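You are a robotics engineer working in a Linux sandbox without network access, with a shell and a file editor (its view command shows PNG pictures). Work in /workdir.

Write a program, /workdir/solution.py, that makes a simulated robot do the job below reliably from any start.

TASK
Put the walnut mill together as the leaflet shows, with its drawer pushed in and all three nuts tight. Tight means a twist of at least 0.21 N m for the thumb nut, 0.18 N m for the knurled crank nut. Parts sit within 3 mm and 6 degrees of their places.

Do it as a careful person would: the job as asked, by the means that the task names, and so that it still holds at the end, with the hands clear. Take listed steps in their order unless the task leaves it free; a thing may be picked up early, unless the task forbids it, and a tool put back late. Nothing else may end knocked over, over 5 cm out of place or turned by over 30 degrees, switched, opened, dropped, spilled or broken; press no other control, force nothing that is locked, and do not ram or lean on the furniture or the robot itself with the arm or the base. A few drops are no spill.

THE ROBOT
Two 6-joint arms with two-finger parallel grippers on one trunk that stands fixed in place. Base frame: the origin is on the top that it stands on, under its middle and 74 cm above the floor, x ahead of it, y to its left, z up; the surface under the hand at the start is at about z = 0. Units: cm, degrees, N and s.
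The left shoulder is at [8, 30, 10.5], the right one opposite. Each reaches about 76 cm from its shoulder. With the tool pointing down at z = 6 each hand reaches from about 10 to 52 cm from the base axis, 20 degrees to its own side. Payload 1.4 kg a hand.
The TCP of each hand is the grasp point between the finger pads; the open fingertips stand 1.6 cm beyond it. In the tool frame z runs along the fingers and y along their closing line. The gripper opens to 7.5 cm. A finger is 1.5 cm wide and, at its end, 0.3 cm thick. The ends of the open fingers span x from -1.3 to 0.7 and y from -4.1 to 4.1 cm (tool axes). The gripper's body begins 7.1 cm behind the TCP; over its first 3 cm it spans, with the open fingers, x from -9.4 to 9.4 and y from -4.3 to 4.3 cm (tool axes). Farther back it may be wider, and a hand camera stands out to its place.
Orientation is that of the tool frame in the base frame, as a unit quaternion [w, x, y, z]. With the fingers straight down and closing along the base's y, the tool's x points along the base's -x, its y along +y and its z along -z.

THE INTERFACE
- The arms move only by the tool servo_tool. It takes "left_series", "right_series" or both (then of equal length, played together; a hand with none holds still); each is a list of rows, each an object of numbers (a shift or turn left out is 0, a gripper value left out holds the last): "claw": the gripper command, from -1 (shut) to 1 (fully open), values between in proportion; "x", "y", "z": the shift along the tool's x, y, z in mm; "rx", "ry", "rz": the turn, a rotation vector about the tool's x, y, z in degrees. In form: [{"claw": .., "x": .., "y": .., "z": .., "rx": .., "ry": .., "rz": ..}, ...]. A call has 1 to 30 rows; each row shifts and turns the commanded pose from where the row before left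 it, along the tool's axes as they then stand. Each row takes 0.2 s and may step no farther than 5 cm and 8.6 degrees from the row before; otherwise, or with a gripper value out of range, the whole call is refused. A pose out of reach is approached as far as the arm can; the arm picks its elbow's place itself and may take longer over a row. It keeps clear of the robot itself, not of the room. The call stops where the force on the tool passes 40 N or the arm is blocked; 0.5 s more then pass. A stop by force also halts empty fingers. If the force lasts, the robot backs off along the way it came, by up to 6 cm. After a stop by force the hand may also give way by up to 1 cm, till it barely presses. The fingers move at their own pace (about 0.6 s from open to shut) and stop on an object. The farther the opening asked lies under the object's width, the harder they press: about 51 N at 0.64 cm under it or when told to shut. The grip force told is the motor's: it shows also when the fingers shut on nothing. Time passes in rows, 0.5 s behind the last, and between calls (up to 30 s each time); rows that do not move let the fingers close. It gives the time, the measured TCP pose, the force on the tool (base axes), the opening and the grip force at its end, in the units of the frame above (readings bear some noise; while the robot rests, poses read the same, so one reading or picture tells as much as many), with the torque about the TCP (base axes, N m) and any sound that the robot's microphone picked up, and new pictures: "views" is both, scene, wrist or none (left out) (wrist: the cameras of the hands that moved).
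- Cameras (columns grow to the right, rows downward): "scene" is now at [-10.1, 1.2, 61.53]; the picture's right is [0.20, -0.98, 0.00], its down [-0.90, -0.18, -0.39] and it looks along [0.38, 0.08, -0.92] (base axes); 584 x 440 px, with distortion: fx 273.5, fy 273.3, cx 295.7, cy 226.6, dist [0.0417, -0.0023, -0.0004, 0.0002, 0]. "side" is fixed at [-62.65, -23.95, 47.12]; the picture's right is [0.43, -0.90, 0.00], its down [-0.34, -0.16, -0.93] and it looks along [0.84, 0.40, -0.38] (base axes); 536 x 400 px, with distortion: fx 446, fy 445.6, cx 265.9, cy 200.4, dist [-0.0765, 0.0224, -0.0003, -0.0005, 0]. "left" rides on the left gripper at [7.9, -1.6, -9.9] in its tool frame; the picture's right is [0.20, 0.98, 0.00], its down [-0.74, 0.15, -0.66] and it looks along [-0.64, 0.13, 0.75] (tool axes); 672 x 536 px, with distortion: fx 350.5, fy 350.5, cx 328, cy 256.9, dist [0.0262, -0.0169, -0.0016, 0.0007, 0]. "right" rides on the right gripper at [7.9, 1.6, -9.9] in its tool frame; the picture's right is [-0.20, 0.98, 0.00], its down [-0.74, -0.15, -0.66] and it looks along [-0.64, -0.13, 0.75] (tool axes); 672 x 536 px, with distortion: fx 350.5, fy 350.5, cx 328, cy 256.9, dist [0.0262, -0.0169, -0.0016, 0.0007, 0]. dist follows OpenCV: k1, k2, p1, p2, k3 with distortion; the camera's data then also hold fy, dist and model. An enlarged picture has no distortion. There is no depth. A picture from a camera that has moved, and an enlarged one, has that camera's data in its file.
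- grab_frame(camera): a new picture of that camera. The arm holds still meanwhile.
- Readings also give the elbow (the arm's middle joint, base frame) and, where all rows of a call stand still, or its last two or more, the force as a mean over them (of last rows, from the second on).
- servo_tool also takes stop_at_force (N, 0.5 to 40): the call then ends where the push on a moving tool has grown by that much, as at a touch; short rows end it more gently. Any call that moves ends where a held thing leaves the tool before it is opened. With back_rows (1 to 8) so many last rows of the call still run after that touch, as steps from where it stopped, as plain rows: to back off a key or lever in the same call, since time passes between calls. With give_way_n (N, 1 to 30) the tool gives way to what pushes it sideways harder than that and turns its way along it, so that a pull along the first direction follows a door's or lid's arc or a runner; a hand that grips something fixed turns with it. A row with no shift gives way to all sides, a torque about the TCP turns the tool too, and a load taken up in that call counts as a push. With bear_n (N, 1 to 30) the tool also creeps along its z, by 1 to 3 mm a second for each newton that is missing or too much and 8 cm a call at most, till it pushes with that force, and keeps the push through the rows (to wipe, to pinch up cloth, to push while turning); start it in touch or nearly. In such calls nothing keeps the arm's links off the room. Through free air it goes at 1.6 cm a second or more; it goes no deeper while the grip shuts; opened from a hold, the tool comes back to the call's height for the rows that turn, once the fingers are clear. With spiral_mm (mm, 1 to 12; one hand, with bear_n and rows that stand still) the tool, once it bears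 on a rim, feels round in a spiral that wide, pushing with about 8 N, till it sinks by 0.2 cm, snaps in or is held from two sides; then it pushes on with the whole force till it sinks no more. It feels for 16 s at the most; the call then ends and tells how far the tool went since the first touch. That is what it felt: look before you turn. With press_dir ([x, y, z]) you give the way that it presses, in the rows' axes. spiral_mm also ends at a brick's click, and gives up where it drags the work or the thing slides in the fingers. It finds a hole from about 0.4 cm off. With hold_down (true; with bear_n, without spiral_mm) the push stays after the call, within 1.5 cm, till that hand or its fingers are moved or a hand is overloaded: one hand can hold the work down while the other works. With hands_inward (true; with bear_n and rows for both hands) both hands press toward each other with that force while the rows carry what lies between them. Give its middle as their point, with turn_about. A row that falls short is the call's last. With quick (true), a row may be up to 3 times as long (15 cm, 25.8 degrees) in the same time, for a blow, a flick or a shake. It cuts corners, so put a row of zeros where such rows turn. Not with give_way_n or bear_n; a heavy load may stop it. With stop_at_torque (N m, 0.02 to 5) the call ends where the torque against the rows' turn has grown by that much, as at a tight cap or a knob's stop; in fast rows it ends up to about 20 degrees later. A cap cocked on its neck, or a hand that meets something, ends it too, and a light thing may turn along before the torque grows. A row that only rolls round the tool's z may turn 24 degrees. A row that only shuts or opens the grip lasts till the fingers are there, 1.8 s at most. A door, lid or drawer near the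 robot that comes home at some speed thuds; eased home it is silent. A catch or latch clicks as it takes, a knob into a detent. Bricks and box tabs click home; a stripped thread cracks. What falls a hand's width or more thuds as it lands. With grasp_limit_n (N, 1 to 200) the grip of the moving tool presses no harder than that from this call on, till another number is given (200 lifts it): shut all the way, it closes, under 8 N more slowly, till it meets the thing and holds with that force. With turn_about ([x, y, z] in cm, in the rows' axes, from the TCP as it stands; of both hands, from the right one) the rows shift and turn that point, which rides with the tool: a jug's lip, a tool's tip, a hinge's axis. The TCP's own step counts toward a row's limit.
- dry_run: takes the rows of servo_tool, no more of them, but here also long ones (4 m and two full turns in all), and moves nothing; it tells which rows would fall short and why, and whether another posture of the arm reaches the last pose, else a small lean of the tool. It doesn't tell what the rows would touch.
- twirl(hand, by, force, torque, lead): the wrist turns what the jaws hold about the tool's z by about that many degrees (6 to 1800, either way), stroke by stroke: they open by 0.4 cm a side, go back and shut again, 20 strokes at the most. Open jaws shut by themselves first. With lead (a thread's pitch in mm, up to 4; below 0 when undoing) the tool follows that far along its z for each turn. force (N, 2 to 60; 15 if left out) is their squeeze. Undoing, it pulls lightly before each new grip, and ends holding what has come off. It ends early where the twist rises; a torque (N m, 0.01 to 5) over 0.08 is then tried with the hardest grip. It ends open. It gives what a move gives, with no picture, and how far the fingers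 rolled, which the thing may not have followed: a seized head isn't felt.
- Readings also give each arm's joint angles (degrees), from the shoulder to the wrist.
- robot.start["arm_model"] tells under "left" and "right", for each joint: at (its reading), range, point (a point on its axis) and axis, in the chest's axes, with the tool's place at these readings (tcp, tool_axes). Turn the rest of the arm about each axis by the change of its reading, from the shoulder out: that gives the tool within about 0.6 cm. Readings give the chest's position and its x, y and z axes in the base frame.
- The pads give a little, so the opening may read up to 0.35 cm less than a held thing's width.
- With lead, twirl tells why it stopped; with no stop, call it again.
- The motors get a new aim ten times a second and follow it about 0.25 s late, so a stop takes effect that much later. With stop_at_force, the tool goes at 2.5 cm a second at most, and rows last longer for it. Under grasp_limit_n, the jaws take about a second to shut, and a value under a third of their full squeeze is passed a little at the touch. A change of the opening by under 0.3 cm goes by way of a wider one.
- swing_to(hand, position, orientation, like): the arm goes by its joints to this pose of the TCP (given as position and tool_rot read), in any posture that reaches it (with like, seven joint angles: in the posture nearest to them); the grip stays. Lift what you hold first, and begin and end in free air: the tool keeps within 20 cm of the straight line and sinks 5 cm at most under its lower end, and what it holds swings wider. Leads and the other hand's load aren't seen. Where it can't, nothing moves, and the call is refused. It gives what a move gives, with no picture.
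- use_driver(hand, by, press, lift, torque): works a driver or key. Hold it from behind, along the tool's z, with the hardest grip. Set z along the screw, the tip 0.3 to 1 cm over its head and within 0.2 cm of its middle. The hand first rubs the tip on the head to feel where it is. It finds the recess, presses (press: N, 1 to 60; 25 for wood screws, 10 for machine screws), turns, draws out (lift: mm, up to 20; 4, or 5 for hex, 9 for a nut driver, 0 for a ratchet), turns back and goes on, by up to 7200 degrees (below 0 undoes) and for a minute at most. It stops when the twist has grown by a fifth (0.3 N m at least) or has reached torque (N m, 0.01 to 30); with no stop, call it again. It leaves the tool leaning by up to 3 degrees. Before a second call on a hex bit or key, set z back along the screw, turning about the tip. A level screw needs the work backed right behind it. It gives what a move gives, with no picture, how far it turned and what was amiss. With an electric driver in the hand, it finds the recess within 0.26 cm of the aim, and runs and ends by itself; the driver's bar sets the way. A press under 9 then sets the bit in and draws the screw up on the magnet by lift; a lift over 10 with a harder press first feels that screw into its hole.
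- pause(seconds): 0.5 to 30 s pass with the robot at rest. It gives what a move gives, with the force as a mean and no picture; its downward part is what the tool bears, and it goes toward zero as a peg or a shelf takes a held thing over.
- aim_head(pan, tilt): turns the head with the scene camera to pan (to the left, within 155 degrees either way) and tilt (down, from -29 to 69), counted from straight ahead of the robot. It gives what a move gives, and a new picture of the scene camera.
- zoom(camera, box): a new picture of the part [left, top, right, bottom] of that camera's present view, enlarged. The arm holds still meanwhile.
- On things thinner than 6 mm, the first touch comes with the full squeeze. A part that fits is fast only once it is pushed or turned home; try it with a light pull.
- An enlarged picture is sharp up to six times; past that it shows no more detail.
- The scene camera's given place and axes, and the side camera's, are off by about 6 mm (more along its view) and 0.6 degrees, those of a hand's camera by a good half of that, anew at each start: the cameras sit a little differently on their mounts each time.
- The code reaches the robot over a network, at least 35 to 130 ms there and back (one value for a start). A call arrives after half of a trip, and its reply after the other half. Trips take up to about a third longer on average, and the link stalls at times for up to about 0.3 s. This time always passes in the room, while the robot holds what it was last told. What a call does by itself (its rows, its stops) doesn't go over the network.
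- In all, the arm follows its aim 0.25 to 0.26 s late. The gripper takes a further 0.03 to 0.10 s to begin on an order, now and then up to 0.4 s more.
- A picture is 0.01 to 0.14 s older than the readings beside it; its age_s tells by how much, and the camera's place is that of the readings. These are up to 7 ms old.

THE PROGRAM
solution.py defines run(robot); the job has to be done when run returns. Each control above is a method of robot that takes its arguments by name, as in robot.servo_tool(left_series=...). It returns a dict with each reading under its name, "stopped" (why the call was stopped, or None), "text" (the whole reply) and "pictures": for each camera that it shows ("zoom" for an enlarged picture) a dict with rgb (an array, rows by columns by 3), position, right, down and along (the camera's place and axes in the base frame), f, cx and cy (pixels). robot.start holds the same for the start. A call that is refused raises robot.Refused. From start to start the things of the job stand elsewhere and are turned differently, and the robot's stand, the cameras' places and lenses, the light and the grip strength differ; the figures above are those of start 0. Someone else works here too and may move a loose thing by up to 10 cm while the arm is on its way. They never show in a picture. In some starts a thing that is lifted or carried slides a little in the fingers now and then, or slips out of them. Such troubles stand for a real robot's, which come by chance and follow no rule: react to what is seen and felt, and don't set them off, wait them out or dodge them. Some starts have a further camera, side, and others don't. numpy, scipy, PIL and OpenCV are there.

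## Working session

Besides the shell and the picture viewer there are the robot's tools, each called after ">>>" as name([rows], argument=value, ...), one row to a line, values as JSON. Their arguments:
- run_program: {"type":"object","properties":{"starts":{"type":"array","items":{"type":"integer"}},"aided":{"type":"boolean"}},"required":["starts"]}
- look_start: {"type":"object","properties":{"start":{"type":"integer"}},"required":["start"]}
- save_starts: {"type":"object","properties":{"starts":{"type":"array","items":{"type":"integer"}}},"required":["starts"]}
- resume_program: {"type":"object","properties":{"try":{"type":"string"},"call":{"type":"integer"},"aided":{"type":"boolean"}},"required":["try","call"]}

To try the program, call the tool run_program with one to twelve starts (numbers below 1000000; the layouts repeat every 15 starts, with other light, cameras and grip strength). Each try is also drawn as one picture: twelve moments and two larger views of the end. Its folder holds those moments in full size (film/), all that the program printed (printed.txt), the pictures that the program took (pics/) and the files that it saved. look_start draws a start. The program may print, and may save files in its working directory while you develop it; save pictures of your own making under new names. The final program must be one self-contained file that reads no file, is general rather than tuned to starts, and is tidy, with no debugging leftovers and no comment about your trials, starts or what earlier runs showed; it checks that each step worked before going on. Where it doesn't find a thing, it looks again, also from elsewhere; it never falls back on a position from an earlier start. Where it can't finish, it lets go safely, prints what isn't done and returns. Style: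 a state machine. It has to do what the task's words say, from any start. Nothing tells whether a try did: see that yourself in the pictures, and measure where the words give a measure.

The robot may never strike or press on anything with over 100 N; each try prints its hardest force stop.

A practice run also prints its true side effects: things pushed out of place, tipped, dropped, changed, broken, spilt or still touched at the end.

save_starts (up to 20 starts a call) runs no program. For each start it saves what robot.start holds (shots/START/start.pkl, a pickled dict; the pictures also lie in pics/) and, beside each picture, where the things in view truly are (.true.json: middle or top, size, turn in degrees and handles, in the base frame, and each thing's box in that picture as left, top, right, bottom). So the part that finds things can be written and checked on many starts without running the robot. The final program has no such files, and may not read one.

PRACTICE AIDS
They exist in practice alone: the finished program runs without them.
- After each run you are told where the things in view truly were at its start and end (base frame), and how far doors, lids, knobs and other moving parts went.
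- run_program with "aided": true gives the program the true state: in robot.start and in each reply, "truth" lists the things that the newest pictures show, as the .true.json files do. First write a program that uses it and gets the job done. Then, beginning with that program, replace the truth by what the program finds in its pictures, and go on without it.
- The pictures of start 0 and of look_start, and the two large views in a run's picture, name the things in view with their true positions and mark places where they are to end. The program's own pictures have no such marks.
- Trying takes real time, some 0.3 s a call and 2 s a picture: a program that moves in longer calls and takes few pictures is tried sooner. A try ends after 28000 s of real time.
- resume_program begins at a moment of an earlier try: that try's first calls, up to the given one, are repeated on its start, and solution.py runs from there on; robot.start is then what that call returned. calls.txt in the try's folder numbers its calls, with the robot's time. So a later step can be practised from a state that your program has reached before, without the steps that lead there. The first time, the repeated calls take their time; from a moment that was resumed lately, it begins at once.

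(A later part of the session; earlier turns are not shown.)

```bash
cd /workdir && cat src/s70_skills.py
```

```text
# ----------------------------------------------------------------------------
# Skills: looking, travelling, taking, lowering and letting go.
# ----------------------------------------------------------------------------

SEEN, CLEARLY_SEEN = 0.42, 0.7
SLIPS = ((0.02, 0.2), (0.25, 3.0), (0.6, 9.0))
HEAD_TILT, HEAD_SWEEP, NECK = 60, 40, vec(-16, 0, 0)
THREAD, QUICK_TURN = 6 * 360, 12.0
RUB_PRESSURE, RUB_FORCE = 1.2, 2.0


class Setback(Exception):
    """A step did not go as it should."""


def demand(condition, complaint):
    if not condition:
        raise Setback(complaint)


class Worker:
    def __init__(self, robot):
        self.robot = robot
        self.table = Frame()
        self.arms = {side: Arm(robot, side, self.table) for side in SIDES}
        self.head = Frame(self.table, camera_pose(robot.start["pictures"]["scene"]))
        self.scene = Camera(robot, "scene", self.head, np.eye(4)).loosen((0.6, 0.6, 1.2), 0.6)
        self.parts = [Part(kind, self.table) for kind in KINDS.values() for _ in range(1 + (kind.name == "thumb nut"))]
        self.mill = self.part("base")
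        self.room = Room(self.arms, self.parts)
        self.top, self.own_ground = ground_near([(25, 0)], 25), ground_near(list(ROOT.values()), 16)
        for arm in self.arms.values():
            self.own_ground |= ground_near(arm.bulk.shape.centres, arm.bulk.shape.radii + 4)
        self.table_votes = np.zeros(self.top.shape, int)
        self.watcher = self.gaze = None

    def part(self, name):
        return next(part for part in self.parts if part.kind.name == name)

    def partner(self, arm):
        return next(other for other in self.arms.values() if other is not arm)

    @property
    def furniture(self):
        """The parts, and what stands fixed of the robot."""
        pole = Body(Balls(POLE_BALLS[:, :3], POLE_BALLS[:, 3] - 0.4), self.table)
        return [part for part in self.parts if part.found] + [pole, Body(MOUNTS, self.table)]

    @property
    def occluders(self):
        return self.furniture + [body for arm in self.arms.values() for body in (*arm.fingers.values(), arm.bulk)]

    @property
    def missing(self):
        return [part for part in self.parts if not part.found]

    def turn_head(self, pan):
        if pan != self.gaze:
            self.head.local = camera_pose(self.robot.aim_head(pan=pan, tilt=HEAD_TILT)["pictures"]["scene"])
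            self.scene.loosen(0.03, 0.1)
            self.gaze = pan

    def face(self, point, radius):
        """Turns the head no farther from straight ahead than a ball around a point needs."""
        view = self.scene.view
        for pan in range(0, 160, HEAD_SWEEP) if point[1] > 0 else range(0, -160, -HEAD_SWEEP):
            ball = apply(turned_about(rot_z(self.gaze - pan), NECK), point + radius * ALL_ROUND)
            if view.shows(view.project(ball)[0]).all():
                break
        self.turn_head(pan)

    def in_view(self, picture, part):
        return len(Sight(picture, part, self.occluders).points) > 0.6 * len(Sight(picture, part, ()).points)

    def scan(self, picture):
        known = [body for body in self.occluders if not any(map(body.hangs_on, self.missing))]
        return Scan(picture, GROUND[self.top & (self.room.heights == 0)], known)

    def chart(self):
        """Maps the table top and the unknown things on it.

        All beyond it counts as a wall, but for where the arms started, and the side from which the leaflet is read.
        """
        heights, leaflet = 0, self.part("leaflet")
        for pan in (HEAD_SWEEP, -HEAD_SWEEP, 0):
            self.turn_head(pan)
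            scan = self.scan(self.scene.whole())
            self.table_votes += np.where(scan.at(scan.coloured("table"), GROUND), 1, -1) * scan.sees(GROUND)
            heights = np.maximum(heights, scan.clutter(20 if leaflet.found else 28))
        self.top = table_top(self.table_votes)
        free = GROUND[self.top | self.own_ground]
        free = hull_of(np.vstack([free, free - 25 * leaflet.found * leaflet.world[:3, 1]]))
        rim = ndimage.binary_dilation(self.top, iterations=4) & ~ndimage.binary_erosion(self.top, iterations=3)
        self.room.set_clutter(np.select([~free, rim | ground_near(list(ROOT.values()), 10), self.top], [np.inf, 0, heights], 10))
        self.room.choose_rests()

    def seek(self, picture):
        """Looks for the missing parts in a picture. Gives the ground cells that it shows well."""
        scan = self.scan(picture)
        for part in self.missing:
            part.found = Search(scan, part.put(self.table)).find(self.top)
        return ndimage.binary_erosion(scan.sees(GROUND + UP), iterations=2)

    def calibrate(self, arm):
        """Finds the hand camera's true place from how it sees the fingers."""
        for opening in (FULL_OPENING, 4.0):
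            arm.open(opening)
            picture = arm.camera.close_up(apply(arm.hand.world, (0, 0, -1)), 5.0)
            fit = Fit([(picture, finger) for finger in arm.fingers.values()]).search()
            fit.accept() if fit.support() > SEEN else fit.undo()

    def calibrate_head(self):
        """Finds the head camera's true place from how it sees the parts as the head turns."""
        for pan in (HEAD_SWEEP, -HEAD_SWEEP):
            self.turn_head(pan)
            pictures = [self.scene.whole()] + [self.scene.close_up(self.mill.middle, 18)] * self.mill.found
            pairs = [(picture, part) for picture in pictures for part in self.parts if part.found]
            if pairs:
                fit = Fit(pairs, self.occluders).search()
                fit.accept() if fit.support() > SEEN else fit.undo()

    def on_table(self, part):
        return part.parent is self.table and bool(part.corners[:, 2].min() < 0.4)

    def has_fallen(self, part):
        return part.handled and self.on_table(part)

    def doubt(self, part, along, about):
        """Allows for a part having moved, in the ways that it can."""
        if isinstance(part.parent, Hand):
            part.loosen(along, about, part.parent.world @ shift(*PAD))
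        elif self.on_table(part):
            part.loosen_flat(along, about)
            if tilt_of(part.world) > 3:
                part.loosen(along / 8, about / 4, shift(*part.middle))
        else:
            part.loosen(along, about, shift(*part.middle if part.parent is self.table else part.place))

    def pin(self, pictures, part, least=SEEN):
        """Fits one part and what hangs on it, allowing for ever wider slips. Tells whether it is there."""
        pairs = [(picture, body) for picture in pictures for body in self.parts if body.hangs_on(part)]
        starts = [part.world] + [part.world @ part.kind.flip] * self.has_fallen(part)
        prior, merits = part.belief.covariance.copy(), {}
        for k, slip in enumerate(SLIPS):
            self.doubt(part, *slip)
            for start in starts:
                with part.imagined(start):
                    corners = apply(part.local, part.shape.corners)
                    fit = Fit(pairs, self.occluders).search()
                    moved_by = np.linalg.norm(apply(part.local, part.shape.corners) - corners, axis=1).max()
                    merits[fit.undo()] = agreement(fit.sights) - 0.025 * k - min(0.08 * moved_by, 0.12)
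        best = max(merits, key=merits.get)
        if best.support() < least:
            part.belief.covariance = prior
            return False
        best.accept()
        return True

    def recognise(self, part, guesses):
        """Looks from the head for a part at some poses on the mill. Tells whether it is at one of them."""
        first, middles = part.world, np.array([apply(guess, part.shape.middle) for guess in guesses])
        middle = middles.mean(0)
        radius = part.shape.radius + np.linalg.norm(middles - middle, axis=1).max() + 1
        self.face(middle, radius)
        picture = self.scene.close_up(middle, radius)

        def merit(guess):
            self.doubt(part.put(part.parent, guess), 0.2, 5)
            return agreement(Fit([(picture, part)], self.occluders).search(600).undo().sights)

        if self.pin([picture], part.put(part.parent, max(guesses, key=merit)), least=0.62):
            return True
        self.doubt(part.put(part.parent, first), *SLIPS[1])
        return False

    def match(self, pictures, needed, also=()):
        """Fits all that shows to pictures. Tells whether the needed parts are there, of which the last must show.

        They and some others may have moved.
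        """
        crank = self.part("crank")
        movable = list(dict.fromkeys([*needed, *also] + [crank] * (crank.parent is self.mill)))
        for part in dict.fromkeys([self.mill, *movable]):
            self.doubt(part, *SLIPS[0])
        fingers = [finger for arm in self.arms.values() if arm.camera is pictures[-1].camera for finger in arm.fingers.values()]
        near = [part for part in self.parts if norm(part.middle - pictures[-1].camera.place) < 45 and part.shape is not LEAFLET]
        bodies = [part for part in self.parts if part.found and (part in near or any(map(part.hangs_on, movable)))] + fingers
        fit = Fit([(picture, body) for picture in pictures for body in bodies], self.occluders).search()
        shown = [part for part in movable if part in needed[-1:] or len(fit.matches(part)) > 50]
        unsure = [p for p in shown if fit.support(p) < CLEARLY_SEEN - 0.1 * (p is self.mill) or self.has_fallen(p)]
        fit.sights = [s for s in fit.sights if s.matched.mean() > SEEN and not any(map(s.body.hangs_on, unsure))]
        fit.refine((1.5,)).accept()
        if not all(self.pin(pictures, part) or part not in needed for part in unsure):
            return False
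        for part in needed:
            if part.kind.marks and find_turn(pictures, part, self.occluders):
                self.pin(pictures, part)
        return True

    def see(self, arm, *needed, also=(), point=None, radius=None, wide=True):
        """Looks at the last of some parts from the head and the hands. Tells whether all are about where they should be."""
        point = needed[-1].middle if point is None else point
        radius = radius or needed[-1].shape.radius + 1.5
        self.face(point, radius)
        pictures = [self.scene.close_up(point, radius + 2), arm.camera.close_up(point, radius)]
        if wide and pictures[-1].focal > 1.5 * arm.camera.view.focal:
            pictures.append(arm.camera.whole())
        if self.watcher not in (None, arm):
            pictures.insert(1, self.watcher.camera.close_up(point, max(radius + 1, 7.0)))
        return self.match(pictures, needed, also)

    def go_and_look(self, arm, point, radius, **how):
        """Brings a hand's camera to bear on a ball around a point, if it can get there."""
        goal = self.room.viewpoint(arm, point, radius, **how)
        try:
            demand(goal is not None, "there is no place to look from")
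            self.travel(arm, goal, FULL_OPENING)
        except Setback:
            self.park(arm)
            return False
        return True

    def watch(self, helper, point, radius, **how):
        """Has an idle hand's camera join in the looks at a point of the mill."""
        if self.go_and_look(helper, point, radius, **how) and self.see(helper, self.mill, radius=14, wide=False):
            self.watcher = helper

    def travel(self, arm, goal, opening=None):
        """Goes through the air to a pose."""
        if arm is self.watcher:
            self.watcher = None
        arm.allow_for_sag()
        route = self.room.route(arm, solve(arm.side, goal))
        demand(route is not None, f"the {arm.side} arm finds no clear way")
        poses = []
        for a, b in zip(route, route[1:]):
            count = math.ceil(max(abs(b - a).max() / 5, gap(forward(arm.side, a), forward(arm.side, b))[0] / 2.6)) + 1
            share = np.arange(1, count + 1) / count
            poses += list(forward(arm.side, a + np.outer(share - 0.08 * np.sin(2 * math.pi * share), b - a)))
        demand(arm.move(*poses, step=4.5, within=2.2, openings=[None] * (len(poses) // 2) + [opening]),
               f"the {arm.side} arm was stopped on its way")

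    def park(self, *arms):
        """Brings some arms, or else both, to their rests."""
        for arm in arms or self.arms.values():
            if abs(arm.posture - self.room.rest[arm.side]).max() > 8:
                self.travel(arm, forward(arm.side, self.room.rest[arm.side]))

    def settle(self, arm, goal, point=PAD, within=0.1):
        """Corrects the small errors that the joints' friction leaves at a point of the tool."""
        for _ in range(5):
            if norm((apply(goal, point) - apply(arm.hand.world, point)) * (1, 1, 0.5)) < within:
                return
            arm.move(blend(arm.hand.world, goal, 0.8))

    def reach(self, arm, part, grip, opening):
        """Brings the fingers to a pose on a part."""

        def before(back):
            return moved(part.world @ grip, back * way_out(part.world @ grip))

        self.travel(arm, before(STAND_OFF), opening)
        for back, radius in ((1.8, 6.0), (0.0, 4.0)):
            first = part.world
            demand(self.see(arm, part, radius=max(radius, part.shape.radius + 1), wide=back > 0),
                   f"the {part.kind.name} is not where it was")
            if part.kind.round:
                grip = rot_z(yaw_of(inverse(part.world) @ first)) @ grip
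            if gap(before(0), arm.hand.world)[1] > 15:
                part.missed_at.clear()
                raise Setback(f"the {part.kind.name} lies another way round")
            demand(arm.move(before(back + 0.4 * STAND_OFF * (back > 0)), before(back)),
                   f"the fingers met something beside the {part.kind.name}")
        self.settle(arm, before(0))

    def grasp(self, arm, part, width):
        arm.shut()
        demand(-0.45 < arm.width - width < 0.35, f"the fingers missed the {part.kind.name}")
        arm.held, part.handled = part.put(arm.hand), True
        self.doubt(part, 0.12, 1.5)

    def let_go(self, arm, opening, parent=None):
        """Opens the fingers and draws them away."""
        if arm.held:
            arm.held.put(parent or self.table)
            arm.held = None
        arm.relax(opening)
        tool = arm.hand.world
        arm.allow_for_sag()
        arm.move(moved(tool, way_out(tool)), moved(tool, STAND_OFF * way_out(tool)))

    def rub(self, arm, tool, way, wiggle):
        """Rests the held part lightly on a rim and urges it round ever harder, turning it to and fro."""
        pivot, axes = apply(tool, arm.held.local[:3, 3]), aligning(UP, way)
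        arm.press(*[arm.pushing(turned_about(rot_z(wiggle * math.sin(12 * share ** 2)), pivot) @ tool, pivot,
                                axes @ heading(1200 * share) * RUB_FORCE * share - RUB_PRESSURE * way)
                    for share in np.sqrt(np.arange(1, 27) / 26)], step=0.9)

    def regrip(self, strokes, nut, place, force):
        """Opens the fingers, goes back to where a stroke begins and shuts them on the nut."""
        arm = strokes.arm
        back = [arm.hand.reading_for(tool) for tool in strokes.arc(place, strokes.azimuth, strokes.first, QUICK_TURN)]
        free = arm.send([arm.hand.reading] * 2 + back + back[-1:], [None, strokes.opening], quick=True)
        demand(free and norm(arm.lag) < 1.5, f"the fingers met something at the {nut.kind.name}")
        if norm(arm.lag) > 0.3:
            arm.allow_for_sag()
            self.settle(arm, strokes.tool(place, strokes.first), within=0.2)
        arm.shut(force)
        demand(abs(arm.width - nut.kind.pinches[0][1]) < 0.5, f"the fingers missed the {nut.kind.name}")

    def run_down(self, strokes, nut, seat, length):
        """Turns a nut down a thread of some length, stroke by stroke, until it is all but on its seat or goes no farther."""
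        arm, stops = strokes.arm, 0
        while nut.turned < THREAD - 80 and stops < 4:
            place = seat + UP * length * (1 - nut.turned / THREAD)
            self.regrip(strokes, nut, place, 30)
            first, last = strokes.azimuth, max(strokes.last, strokes.first - (THREAD - 50 - nut.turned))
            ahead = strokes.arc(place - 0.2 * UP, strokes.first, last, QUICK_TURN)
            free = arm.send([arm.hand.reading_for(tool) for tool in ahead], quick=True, stop_at_torque=0.45)
            stops = 0 if free else stops + 1
            nut.turned += first - strokes.azimuth

    def tighten(self, strokes, nut, seat, twist):
        """Turns a nut on in small steps. Tells whether the twist rose by so much over what it took before, and stayed."""
        arm, felt = strokes.arm, []
        while len(felt) < 130:
            self.regrip(strokes, nut, seat, 200)
            for azimuth in np.arange(strokes.first - 5, strokes.last - 1, -5):
                arm.press(strokes.tool(seat, azimuth + 2.5), strokes.tool(seat, azimuth))
                felt.append(arm.twist)
                dragging = np.clip(np.median([0] + felt[-30:-9]), 0.12, 0.25)
                if len(felt) > 4 and np.median(felt[-5:]) > dragging + twist:
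                    return True
                demand(norm(arm.lag) < 2.0, f"the mill gives way under the {nut.kind.name}")
        return False

    def shove(self, arm, tool, stroke):
        """Pushes what stands before a tool pose through a stroke, no harder than it takes."""
        way, gone, force = unit(stroke), 0.0, 0.0
        while gone < norm(stroke) + PUSH_GAP and force < 18:
            ahead = moved(tool, (gone + 0.3) * way)
            if not arm.press(arm.pushing(ahead, apply(ahead, PAD), force * way)):
                break
            before, gone = gone, (arm.pad - apply(tool, PAD)) @ way
            force += 1.0 * (gone < before + 0.1)
        arm.relax()
```

```bash
cd /workdir && head -c 29000 src/s80_job.py
```

```text
# ----------------------------------------------------------------------------
# The job, as a state machine. Each state returns the next one.
# ----------------------------------------------------------------------------

SETBACKS_PER_STEP, MOVES_PER_STEP, MISSES_PER_FIT, LOOKS_PER_SEARCH = 8, 24, 9, 10
TWIST_MARGIN, MOST_NUDGE = 1.7, 4.6


class Job(Worker):
    """done counts the finished steps.

    brought is the present step's part from when it leaves for the mill; fitted is the same, once it sits there.
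    """

    def __init__(self, robot):
        super().__init__(robot)
        self.done = self.setbacks = self.moves = self.looks = 0
        self.plan = self.brought = self.fitted = self.looked_from = self.unseen = self.drift = None
        self.goal, self.nudged = Frame(self.table), 0.0

    @property
    def step(self):
        return STEPS[self.done]

    @property
    def seat(self):
        return self.part(self.step.holder).world @ self.step.seat

    @property
    def way(self):
        return self.mill.world[:3, :3] @ self.step.way

    @property
    def loose_parts(self):
        return [part for part in self.parts if part.found and part.parent is self.table and part.kind.pinches]

    def enter(self, state):
        try:
            return state()
        except Exception as trouble:
            print(f"{state.__name__}: {trouble}")
            self.setbacks += 1
            for arm in self.arms.values():
                self.room.shun(arm)
            if state == self.give_up:
                return self.report
            return self.recover if self.setbacks <= SETBACKS_PER_STEP + 3 else self.give_up

    def work(self, state):
        while state:
            state = self.enter(state)

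    # Finding things.

    def prepare(self):
        for arm in self.arms.values():
            self.calibrate(arm)
            raised = vec(arm.posture[0], -25, 80, 70, 0, 0)
            arm.move(*forward(arm.side, np.linspace(arm.posture, raised, 20)[1:]), step=4.5)
        self.chart()
        self.seek(self.scene.panorama())
        self.calibrate_head()
        self.chart()
        return self.survey

    def survey(self):
        """Looks over the table from the head, and finds anew each part that is not where it was."""
        self.park()
        crank = self.part("crank")
        if crank.parent is self.mill:
            self.recognise(crank, self.resting_poses(CRANK_STEP, [0.0]))
        self.turn_head(0)
        picture = self.scene.panorama()
        for part in self.parts:
            if part.found and part.parent is self.table:
                misses = len(part.missed_at) * (part.middle[2] < 8)
                part.found = self.pin([picture], part, SEEN + 0.3 * misses) if self.in_view(picture, part) else not misses
        self.unseen = ground_near(list(ROOT.values()), 60) & ~self.seek(picture)
        self.looks = 0
        if self.brought and not self.brought.found:
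            heights = [self.step.short] + [gate.start for gate in self.step.gates]
            self.brought.found = self.recognise(self.brought, self.resting_poses(self.step, heights))
        return self.search

    def resting_poses(self, step, heights):
        """Where a step's part may have come to rest on its way to the seat."""
        seat, way = self.part(step.holder).world @ step.seat, self.mill.world[:3, :3] @ step.way
        return [moved(seat @ rot_z(angle) @ step.droop, height * way)
                for angle in range(0, 360, 15 if step.name == "crank" else 360) for height in heights]

    def search(self):
        """Looks for what is still missing: with the head turned, then with a hand's camera behind things."""
        blind = self.unseen & self.top
        blind[blind] = np.min([body.distance(GROUND[blind] + UP) for body in self.occluders], 0) > 1.5
        if not self.missing or not blind.any() or self.looks == LOOKS_PER_SEARCH:
            self.park()
            self.chart()
            demand(self.mill.found, "the mill is not to be seen")
            return self.check if self.fitted else self.choose
        self.looks += 1
        if self.looks <= 2:
            self.turn_head(HEAD_SWEEP * (-1) ** self.looks)
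            self.unseen &= ~self.seek(self.scene.panorama())
            return self.search
        likely = ndimage.gaussian_filter(1.0 * blind, 4) * blind * np.exp(-np.linalg.norm(GROUND - self.mill.place, axis=2) / 25)
        spot = GROUND.reshape(-1, 3)[likely.argmax()]
        self.unseen &= ~ground_near([spot], 4)
        for arm in sorted(self.arms.values(), key=lambda arm: norm(ROOT[arm.side] - spot)):
            self.park(self.partner(arm))
            if self.go_and_look(arm, spot + UP, 4.0, rise=(35, 80), screens=self.furniture):
                picture = arm.camera.whole()
                self.match([picture], [])
                self.unseen &= ~(self.seek(picture) & ground_near([spot], 30))
                break
        return self.search

    # Deciding what to do.

    def choose(self):
        if self.done == len(STEPS) or self.moves == MOVES_PER_STEP:
            return self.withdraw
        for part in filter(self.sits_right, self.parts):
            self.brought = self.fitted = part if part.parent is self.mill else part.put(self.mill).loosen(0.15, 1.5)
        if self.fitted and not self.step.screwed and self.stands_out < self.step.within:
            return self.advance
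        self.moves += 1
        demand(self.candidates, f"no {self.step.name} is to be seen")
        self.plan = self.room.with_least_slack(self.plan_making_room)
        if self.plan:
            return self.nudge
        self.plan = self.room.with_least_slack(lambda: self.plan_step() or self.plan_clearing())
        if not self.plan:
            for part in self.candidates:
                part.missed_at.append(part.middle)
            raise Setback(f"the hands find no way to fit the {self.step.name}")
        return {Carry: self.fetch, Push: self.push, Strokes: self.screw}[type(self.plan)]

    def sits_right(self, part):
        """Whether a part is straight on the present step's seat, or as near as the hand was to bring it."""
        step = self.step
        return part.found and part.kind.name == step.name and step.holds(inverse(self.seat) @ part.world, 1.5 * step.short + 0.3)

    @property
    def stands_out(self):
        return max((self.fitted.place - self.seat[:3, 3]) @ self.way, 0.0)

    @property
    def candidates(self):
        return [self.fitted] if self.fitted else [part for part in self.loose_parts if part.kind.name == self.step.name]

    @property
    def lane(self):
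        """Points on the present step's part, all along its way to the seat."""
        poses = np.array(self.step.moves(self.mill.world, SWAYS[0])) @ self.seat
        return apply(poses, KINDS[self.step.name].shape.skin).reshape(-1, 3)

    def plan_making_room(self):
        """A nudge of the mill, if something that cannot be taken away is in the drawer's way."""
        enough = min(0.5 * self.setbacks - 0.7, LANE_ROOM / 2)
        if self.fitted or self.step.way[2] or self.room.distance(self.lane, [self.mill, *self.loose_parts]).min() > enough:
            return None
        return plan_nudge(self.room, self.mill, self.lane, self.loose_parts, MOST_NUDGE - self.nudged)

    def plan_step(self):
        """The best plan for what the present step needs next."""
        room, step, fitted, seat = self.room, self.step, self.fitted, self.seat[:3, 3]
        if not fitted:
            return cheapest(map(self.plan_fitting, self.candidates))
        if not step.screwed:
            stroke = -self.stands_out * self.way
            pushes = (Push(room, fitted, apply(fitted.world, DRAWER_KNOB), share * stroke) for share in (1.0, 0.67, 0.33))
            return next((push for push in pushes if np.isfinite(push.cost)), None)
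        if step.name == "thumb nut":
            return cheapest(Strokes(room, arm, fitted, seat) for arm in self.arms.values())
        return plan_counterhold(room, self.part("crank"), fitted, seat)

    def plan_fitting(self, part):
        seats = self.seats_for(part)
        if not seats or any(other is not part and other.distance(self.lane).min() < 1.0 for other in self.loose_parts):
            return None
        ways_in = [(sway, self.step.moves(self.mill.world, sway)) for sway in SWAYS]
        return plan_carry(self.room, part, seats, ways_in if self.step.way[2] else ways_in[:1], self.lift_of(part))

    def lift_of(self, part):
        """The moves that bring a part clear of where it lies. One that sits askew on the mill would jam unless levelled."""
        if part.middle[2] < 8:
            return LIFT
        level = turned_about(aligning(part.world[:3, 2], UP), part.place) if tilt_of(part.world) < 30 else LIFT[0]
        return [LIFT[0]] + [moved(level, z * UP) for z in np.linspace(0.1, max(self.step.hover, 5), 4)]

    def seats_for(self, part):
        """The part's seat; of the crank's four, those in which it droops clear of the posts and a hand can hold it later."""
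        if self.step is not CRANK_STEP:
            return [self.seat]
        seats, costs = self.seat @ rot_z(np.arange(0.0, 360, 90)), []
        for seat in seats:
            with part.imagined(seat @ self.step.droop):
                plan = plan_counterhold(self.room, part, self.part("crank nut"), apply(seat, UP * 0.8))
            off_posts = abs(wrap(yaw_of(inverse(self.mill.world) @ seat), 180))
            costs.append(plan.cost + 0.3 * max(40 - off_posts, 0) if plan else np.inf)
        return list(seats[np.array(costs) < min(costs) + 2.5 + 20 * self.room.slack])

    def plan_clearing(self):
        """A carry that takes away a loose part that is in the way, if that helps."""
        points = np.array([self.candidates[0].middle, self.seat[:3, 3] + self.way * self.step.hover])
        others = sorted(set(self.loose_parts) - set(self.candidates), key=lambda other: other.distance(points).min())
        for k, other in enumerate(others):
            with disregarded(others[:k + 1]):
                plan = self.plan_step()
            if plan:
                hands = apply(plan.tools, [PAD, (8, 0, -10)]).reshape(-1, 3)
                carry = plan_carry(self.room, other, keep_clear=np.vstack([points, hands, self.lane]))
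                if not carry:
                    break
                with disregarded(others[:k]), other.imagined(carry.goal):
                    return self.plan_step() and carry
        return None

    # Carrying a part.

    def fetch(self):
        carry = self.plan
        arm, part = carry.arm, carry.part
        self.goal.put(self.part(self.step.holder) if carry.final else self.table, carry.goal)
        self.park(self.partner(arm))
        part.missed_at.append(part.middle)
        self.reach(arm, part, carry.grip, carry.opening)
        self.grasp(arm, part, carry.width)
        part.missed_at.clear()
        arm.move(*self.lift_of(part)[1:] @ arm.hand.world)
        demand(arm.gripping and self.see(arm, part, wide=False), f"the {part.kind.name} is not in the hand")
        self.aim_at([self.goal.world])
        return self.insert if carry.final else self.set_down

    def aim_at(self, goals):
        demand(self.plan.renew(self.room, goals), f"the {self.plan.part.kind.name} sits badly in the hand")
        self.goal.put(self.goal.parent, self.plan.goal)

    def set_down(self):
        carry = self.plan
        arm, part, self.brought = carry.arm, carry.part, None
        self.travel(arm, carry.tool_for(LIFT[-1] @ self.goal.world))
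        for height in (1.5, 0.2):
            self.see(arm, part, wide=height > 1)
            demand(arm.gripping, f"the {part.kind.name} is not in the hand")
            arm.move(carry.tool_for(moved(self.goal.world, UP * height)))
        arm.press(carry.tool_for(moved(self.goal.world, UP * -0.3)))
        self.let_go(arm, carry.release)
        self.doubt(part.put(self.table, self.goal.world), 0.3, 3)
        demand(self.see(arm, part, wide=False), f"the {part.kind.name} did not stay where it was put")
        part.handled = False
        return self.choose if carry.planned else self.recover

    def insert(self):
        carry, step = self.plan, self.step
        arm, part, self.brought = carry.arm, carry.part, carry.part
        self.travel(arm, carry.tool_for(step.moves(self.mill.world, carry.sway)[-1] @ self.goal.world))
        self.watch(self.partner(arm), (part.middle + apply(self.goal.world, part.shape.middle)) / 2, step.mouth,
                   unlike=part.middle - arm.camera.place)
        arm.hand.mistrust()
        self.look_at_fit(wide=True)
        self.aim_at([self.goal.world])
        self.lower()
        self.let_go(arm, carry.release, self.mill)
        part.local = part.local @ step.droop
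        self.doubt(part, 0.15, 1.5 + 0.4 * tilt_of(step.droop))
        self.inspect(part, None, arm, self.partner(arm))
        return self.choose

    def inspect(self, part, *helpers):
        """Makes sure that a part sits right. Each helper is an arm that goes to look, or None to look as the arms stand."""
        point, radius = (part.middle, part.shape.radius) if self.step.way[2] else (apply(part.world, DRAWER_KNOB), 4.0)
        for helper in helpers:
            arm = helper or next(filter(None, helpers))
            if helper:
                self.park(self.partner(arm))
                if not self.go_and_look(arm, point, radius, rise=(15, 55), screens=[self.mill]):
                    continue
            if self.see(arm, self.mill, part, point=point, radius=radius + 3) and self.sits_right(part):
                self.fitted = part
                return
        self.fitted = None
        part.put(self.table)
        raise Setback(f"the {part.kind.name} does not sit right")

    def check(self):
        """Finds how far a part that is pushed or screwed home has got."""
        part, step = self.fitted, self.step
        self.park()
        self.recognise(part, self.resting_poses(step, np.arange(0, 1.5 * step.short, 0.7)))
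        part.put(self.mill, moved(self.seat, self.stands_out * self.way)).loosen(0.06 + 0.25 * abs(step.way), 0.7)
        self.inspect(part, *sorted(self.arms.values(), key=lambda arm: -ROOT[arm.side] @ self.way), None)
        return self.choose

    @property
    def way_left(self):
        return (self.plan.part.place - self.goal.place) @ self.way

    def before_seat(self, distance, guide):
        """The pose on the way to the seat, on the axis of the guiding part."""
        place = self.step.offset(self.mill.world, distance, self.plan.sway) @ self.goal.world
        if guide is not self.mill:
            axis = guide.world[:3, 2]
            place[:3, 3] = guide.place + axis * (place[2, 3] - guide.place[2]) / axis[2]
        return place

    def look_at_fit(self, wide):
        step = self.step
        guides = [self.part(gate.guide) for gate in step.gates]
        demand(self.see(self.plan.arm, self.mill, self.part(step.holder), self.plan.part, also=guides,
                        radius=step.mouth, wide=wide), f"the {step.name} or the mill is not where it was")
        self.looked_from = self.way_left

    def lower(self):
        """Brings the held part along its way, through each gate and on until it will go no farther."""
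        step, misses, blocked = self.step, 0, False
        while self.way_left > step.short + min(0.25 + 0.1 * misses, 0.55 * (step.gates[-1].start - step.short)):
            left = self.way_left
            ahead = [gate for gate in step.gates if gate.start < left + 0.18]
            if blocked:
                misses += 1
                demand(misses < MISSES_PER_FIT, f"the {step.name} does not go on")
                gate = min(step.gates, key=lambda gate: abs(gate.start - left))
                blocked = not self.pass_gate(gate._replace(start=left), misses)
            elif ahead:
                blocked = not self.pass_gate(ahead[0], 0)
            if not blocked and len(ahead) < 2:
                end = self.plan.tool_for(self.before_seat(step.short, self.part(step.gates[-1].guide)))
                self.plan.arm.press(end, moved(end, -0.4 * UP - 0.3 * self.way))
                blocked = True

    def pass_gate(self, gate, misses):
        """Lines the held part up with a gate, taps it in, and rubs where it stands on the rim. Tells whether it is in."""
        arm, part, way = self.plan.arm, self.plan.part, self.way
        if misses == 0:
            self.drift = np.zeros(3)
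        elif misses % 4 == 3:
            arm.hand.mistrust()
        aside = np.cross(way, RANDOM.normal(size=3)) * 0.04 * min(misses, 3) - self.drift
        spin = rot_z(self.step.wiggle * (0, 0, 1, -1)[misses % 4])

        def mouth():
            return self.before_seat(gate.start, self.part(gate.guide))

        def tool_at(height):
            return self.plan.tool_for(moved(mouth() @ spin, aside + height * way))

        for _ in range(4):
            far = self.way_left - gate.start > 1.4
            arm.move(tool_at(0.9 if far else gate.lead), step=0.8)
            demand(norm(arm.lag) < 2.2, f"something is in the {part.kind.name}'s way")
            if gate.play < 0.3 and (misses % 2 or self.looked_from - gate.start > (3.0 if far else 0.6 + 5 * gate.play)):
                self.look_at_fit(wide=far)
            off = inverse(mouth()) @ part.world
            if not far and norm(np.cross(off[:3, 3], self.step.way)) < 0.2 + gate.play and tilt_of(off) < 2:
                break
        self.settle(arm, tool_at(gate.lead), part.local[:3, 3], within=max(0.6 * gate.play, 0.06))
        inside = gate.start - min([0.3] + [0.55 * (gate.start - g.start) for g in self.step.gates if g.start < gate.start - 0.2])
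        arm.press(tool_at(-0.55), step=0.15)
        if self.way_left > inside:
            landed = part.place - mouth()[:3, 3]
            self.drift = np.clip(self.drift + 0.5 * (landed - landed @ way * way), -0.3, 0.3)
            self.rub(arm, tool_at(self.way_left - gate.start), way, self.step.wiggle)
            arm.press(tool_at(-0.8))
        return self.way_left < inside

    # Pushing and screwing.

    def nudge(self):
        """Pushes the mill a little aside."""
        arm, mill, tools = self.plan.arm, self.mill, self.plan.tools
        grip, stroke = inverse(mill.world) @ tools[0], (tools[-1] - tools[0])[:3, 3]
        self.park(self.partner(arm))
        self.reach(arm, mill, grip, 0.0)
        self.nudged += norm(stroke)
        self.shove(arm, mill.world @ grip, stroke)
        self.draw_back(arm, stroke)
        self.doubt(mill.put(self.table, moved(mill.world, stroke)), 0.4, 2 * norm(stroke))
        return self.survey

    def draw_back(self, arm, stroke):
        arm.press(moved(arm.hand.world, -0.8 * unit(stroke)))
        self.let_go(arm, 0.0)
        arm.open(FULL_OPENING / 2)

    def push(self):
        """Pushes the drawer home."""
        arm, drawer, tools = self.plan.arm, self.fitted, self.plan.tools
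        planned = inverse(drawer.world)
        self.park(self.partner(arm))
        self.reach(arm, drawer, planned @ tools[0], 0.0)
        tools = drawer.world @ planned @ tools
        arm.press(*tools, moved(tools[-1], -(PUSH_GAP + 1.0) * self.way), step=0.35)
        gone = (apply(tools[0], PAD) - arm.pad) @ self.way - PUSH_GAP
        drawer.put(self.mill, moved(drawer.world, -np.clip(gone, 0, self.stands_out) * self.way))
        self.draw_back(arm, -self.way)
        return self.check

    def screw(self):
        strokes, nut, step = self.plan, self.fitted, self.step
        arm, partner = strokes.arm, self.partner(strokes.arm)
        if strokes.counterhold is None:
            self.park(partner)
        else:
            self.park(arm)
            self.hold_crank(partner, strokes.counterhold)
        self.reach(arm, nut, inverse(nut.world) @ strokes.tool(nut.place, strokes.entry), strokes.opening)
        arm.move(*strokes.arc(nut.place, strokes.entry, strokes.first))
        demand(self.see(arm, self.mill, nut, radius=4, wide=False), f"the {step.name} is not where it was")
        seat = vec(*nut.place[:2], self.seat[2, 3])
        turned = THREAD * np.clip(1.05 - (nut.place - seat)[2] / step.short, 0, 1)
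        if abs(turned - nut.turned) > THREAD / 4:
            nut.turned = turned
        self.run_down(strokes, nut, seat, step.short)
        tight = not step.twist or self.tighten(strokes, nut, seat, TWIST_MARGIN * step.twist)
        arm.relax(strokes.opening)
        arm.move(*strokes.arc(seat + 0.3 * UP, strokes.azimuth, strokes.entry))
        self.let_go(arm, strokes.opening)
        if strokes.counterhold is not None:
            self.let_go(partner, KNOB_OPENING)
        nut.put(self.mill, self.seat).loosen((0.05, 0.05, 0.3), 1.0)
        self.inspect(nut, None, arm, partner)
        demand(tight and step.holds(inverse(self.seat) @ nut.world, 0.25), f"the {step.name} is not home")
        return self.advance

    def hold_crank(self, arm, grip):
        """Takes the crank by its knob and lifts it level."""
        crank = self.part("crank")
        self.reach(arm, crank, grip, KNOB_OPENING)
        self.grasp(arm, crank, KNOB_WIDTH)
        for _ in range(3):
            tool = levelled(crank, self.seat[:3, 3]) @ inverse(crank.local)
            arm.move(tool, step=0.4)
            self.settle(arm, tool)
            seen = self.see(arm, self.mill, crank, wide=False)
            if not seen or tilt_of(crank.world) < 1.5:
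                break
        arm.held = None
        crank.put(self.mill).loosen(0.05, 1.0)
        demand(seen, "the crank does not show")

    def advance(self):
        self.done += 1
        self.setbacks = self.moves = 0
        self.brought = self.fitted = self.part("drawer") if self.done == len(STEPS) - 1 else None
        return self.check if self.fitted else self.choose

    # Getting out of trouble, and ending.

    def recover(self):
        """Frees both hands, then has a new look at everything."""
        for arm in sorted(self.arms.values(), key=lambda arm: arm.held is not None):
            if arm.held and isinstance(self.plan, Carry):
                return self.unload
            if self.room.clearance(arm, arm.posture[None], arm.width).min() < 2.5:
                self.let_go(arm, min(arm.width + 1.5, FULL_OPENING))
        return self.survey if self.setbacks <= SETBACKS_PER_STEP else self.withdraw

    def unload(self):
        """Takes the held part away from the mill and finds it a spot on the table."""
        carry, step = self.plan, self.step
        arm, part = carry.arm, carry.part
        arm.relax()
        if not arm.gripping:
            part.found = False
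            self.let_go(arm, min(arm.width + 2, FULL_OPENING))
            return self.recover
        self.see(arm, part)
        if carry.final and norm(part.place - self.goal.place) < step.hover:
            out = moved(arm.hand.world, self.way * (step.hover - self.way_left))
            arm.move(out, moved(out, 2 * UP), step=0.4)
        carry.sway, carry.planned, carry.moves = None, False, LIFT
        self.park(self.partner(arm))
        for rests in (part.kind.rests[:1], part.kind.rests):
            for spot in free_spots(self.room, part):
                places = lying_poses(self.room, part, spot, rests)
                if places and carry.renew(self.room, places):
                    self.goal.put(self.table, carry.goal)
                    return self.set_down
        raise Setback(f"there is no spot for the {part.kind.name}")

    def give_up(self):
        """Lowers what a hand still holds until something bears it, and lets go."""
        for arm in self.arms.values():
            while arm.held and arm.held.corners[:, 2].min() > 0 and arm.move(moved(arm.hand.world, -UP), within=0):
                pass
            self.let_go(arm, min(arm.width + 1.5, FULL_OPENING))
        return self.report

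    def withdraw(self):
        self.park()
        return self.report

    def report(self):
        if self.done < len(STEPS):
            print("Not done:", ", ".join(step.task for step in STEPS[self.done:]))
        else:
            print("The mill is put together.")


def run(robot):
    job = Job(robot)
    job.work(job.prepare)
```

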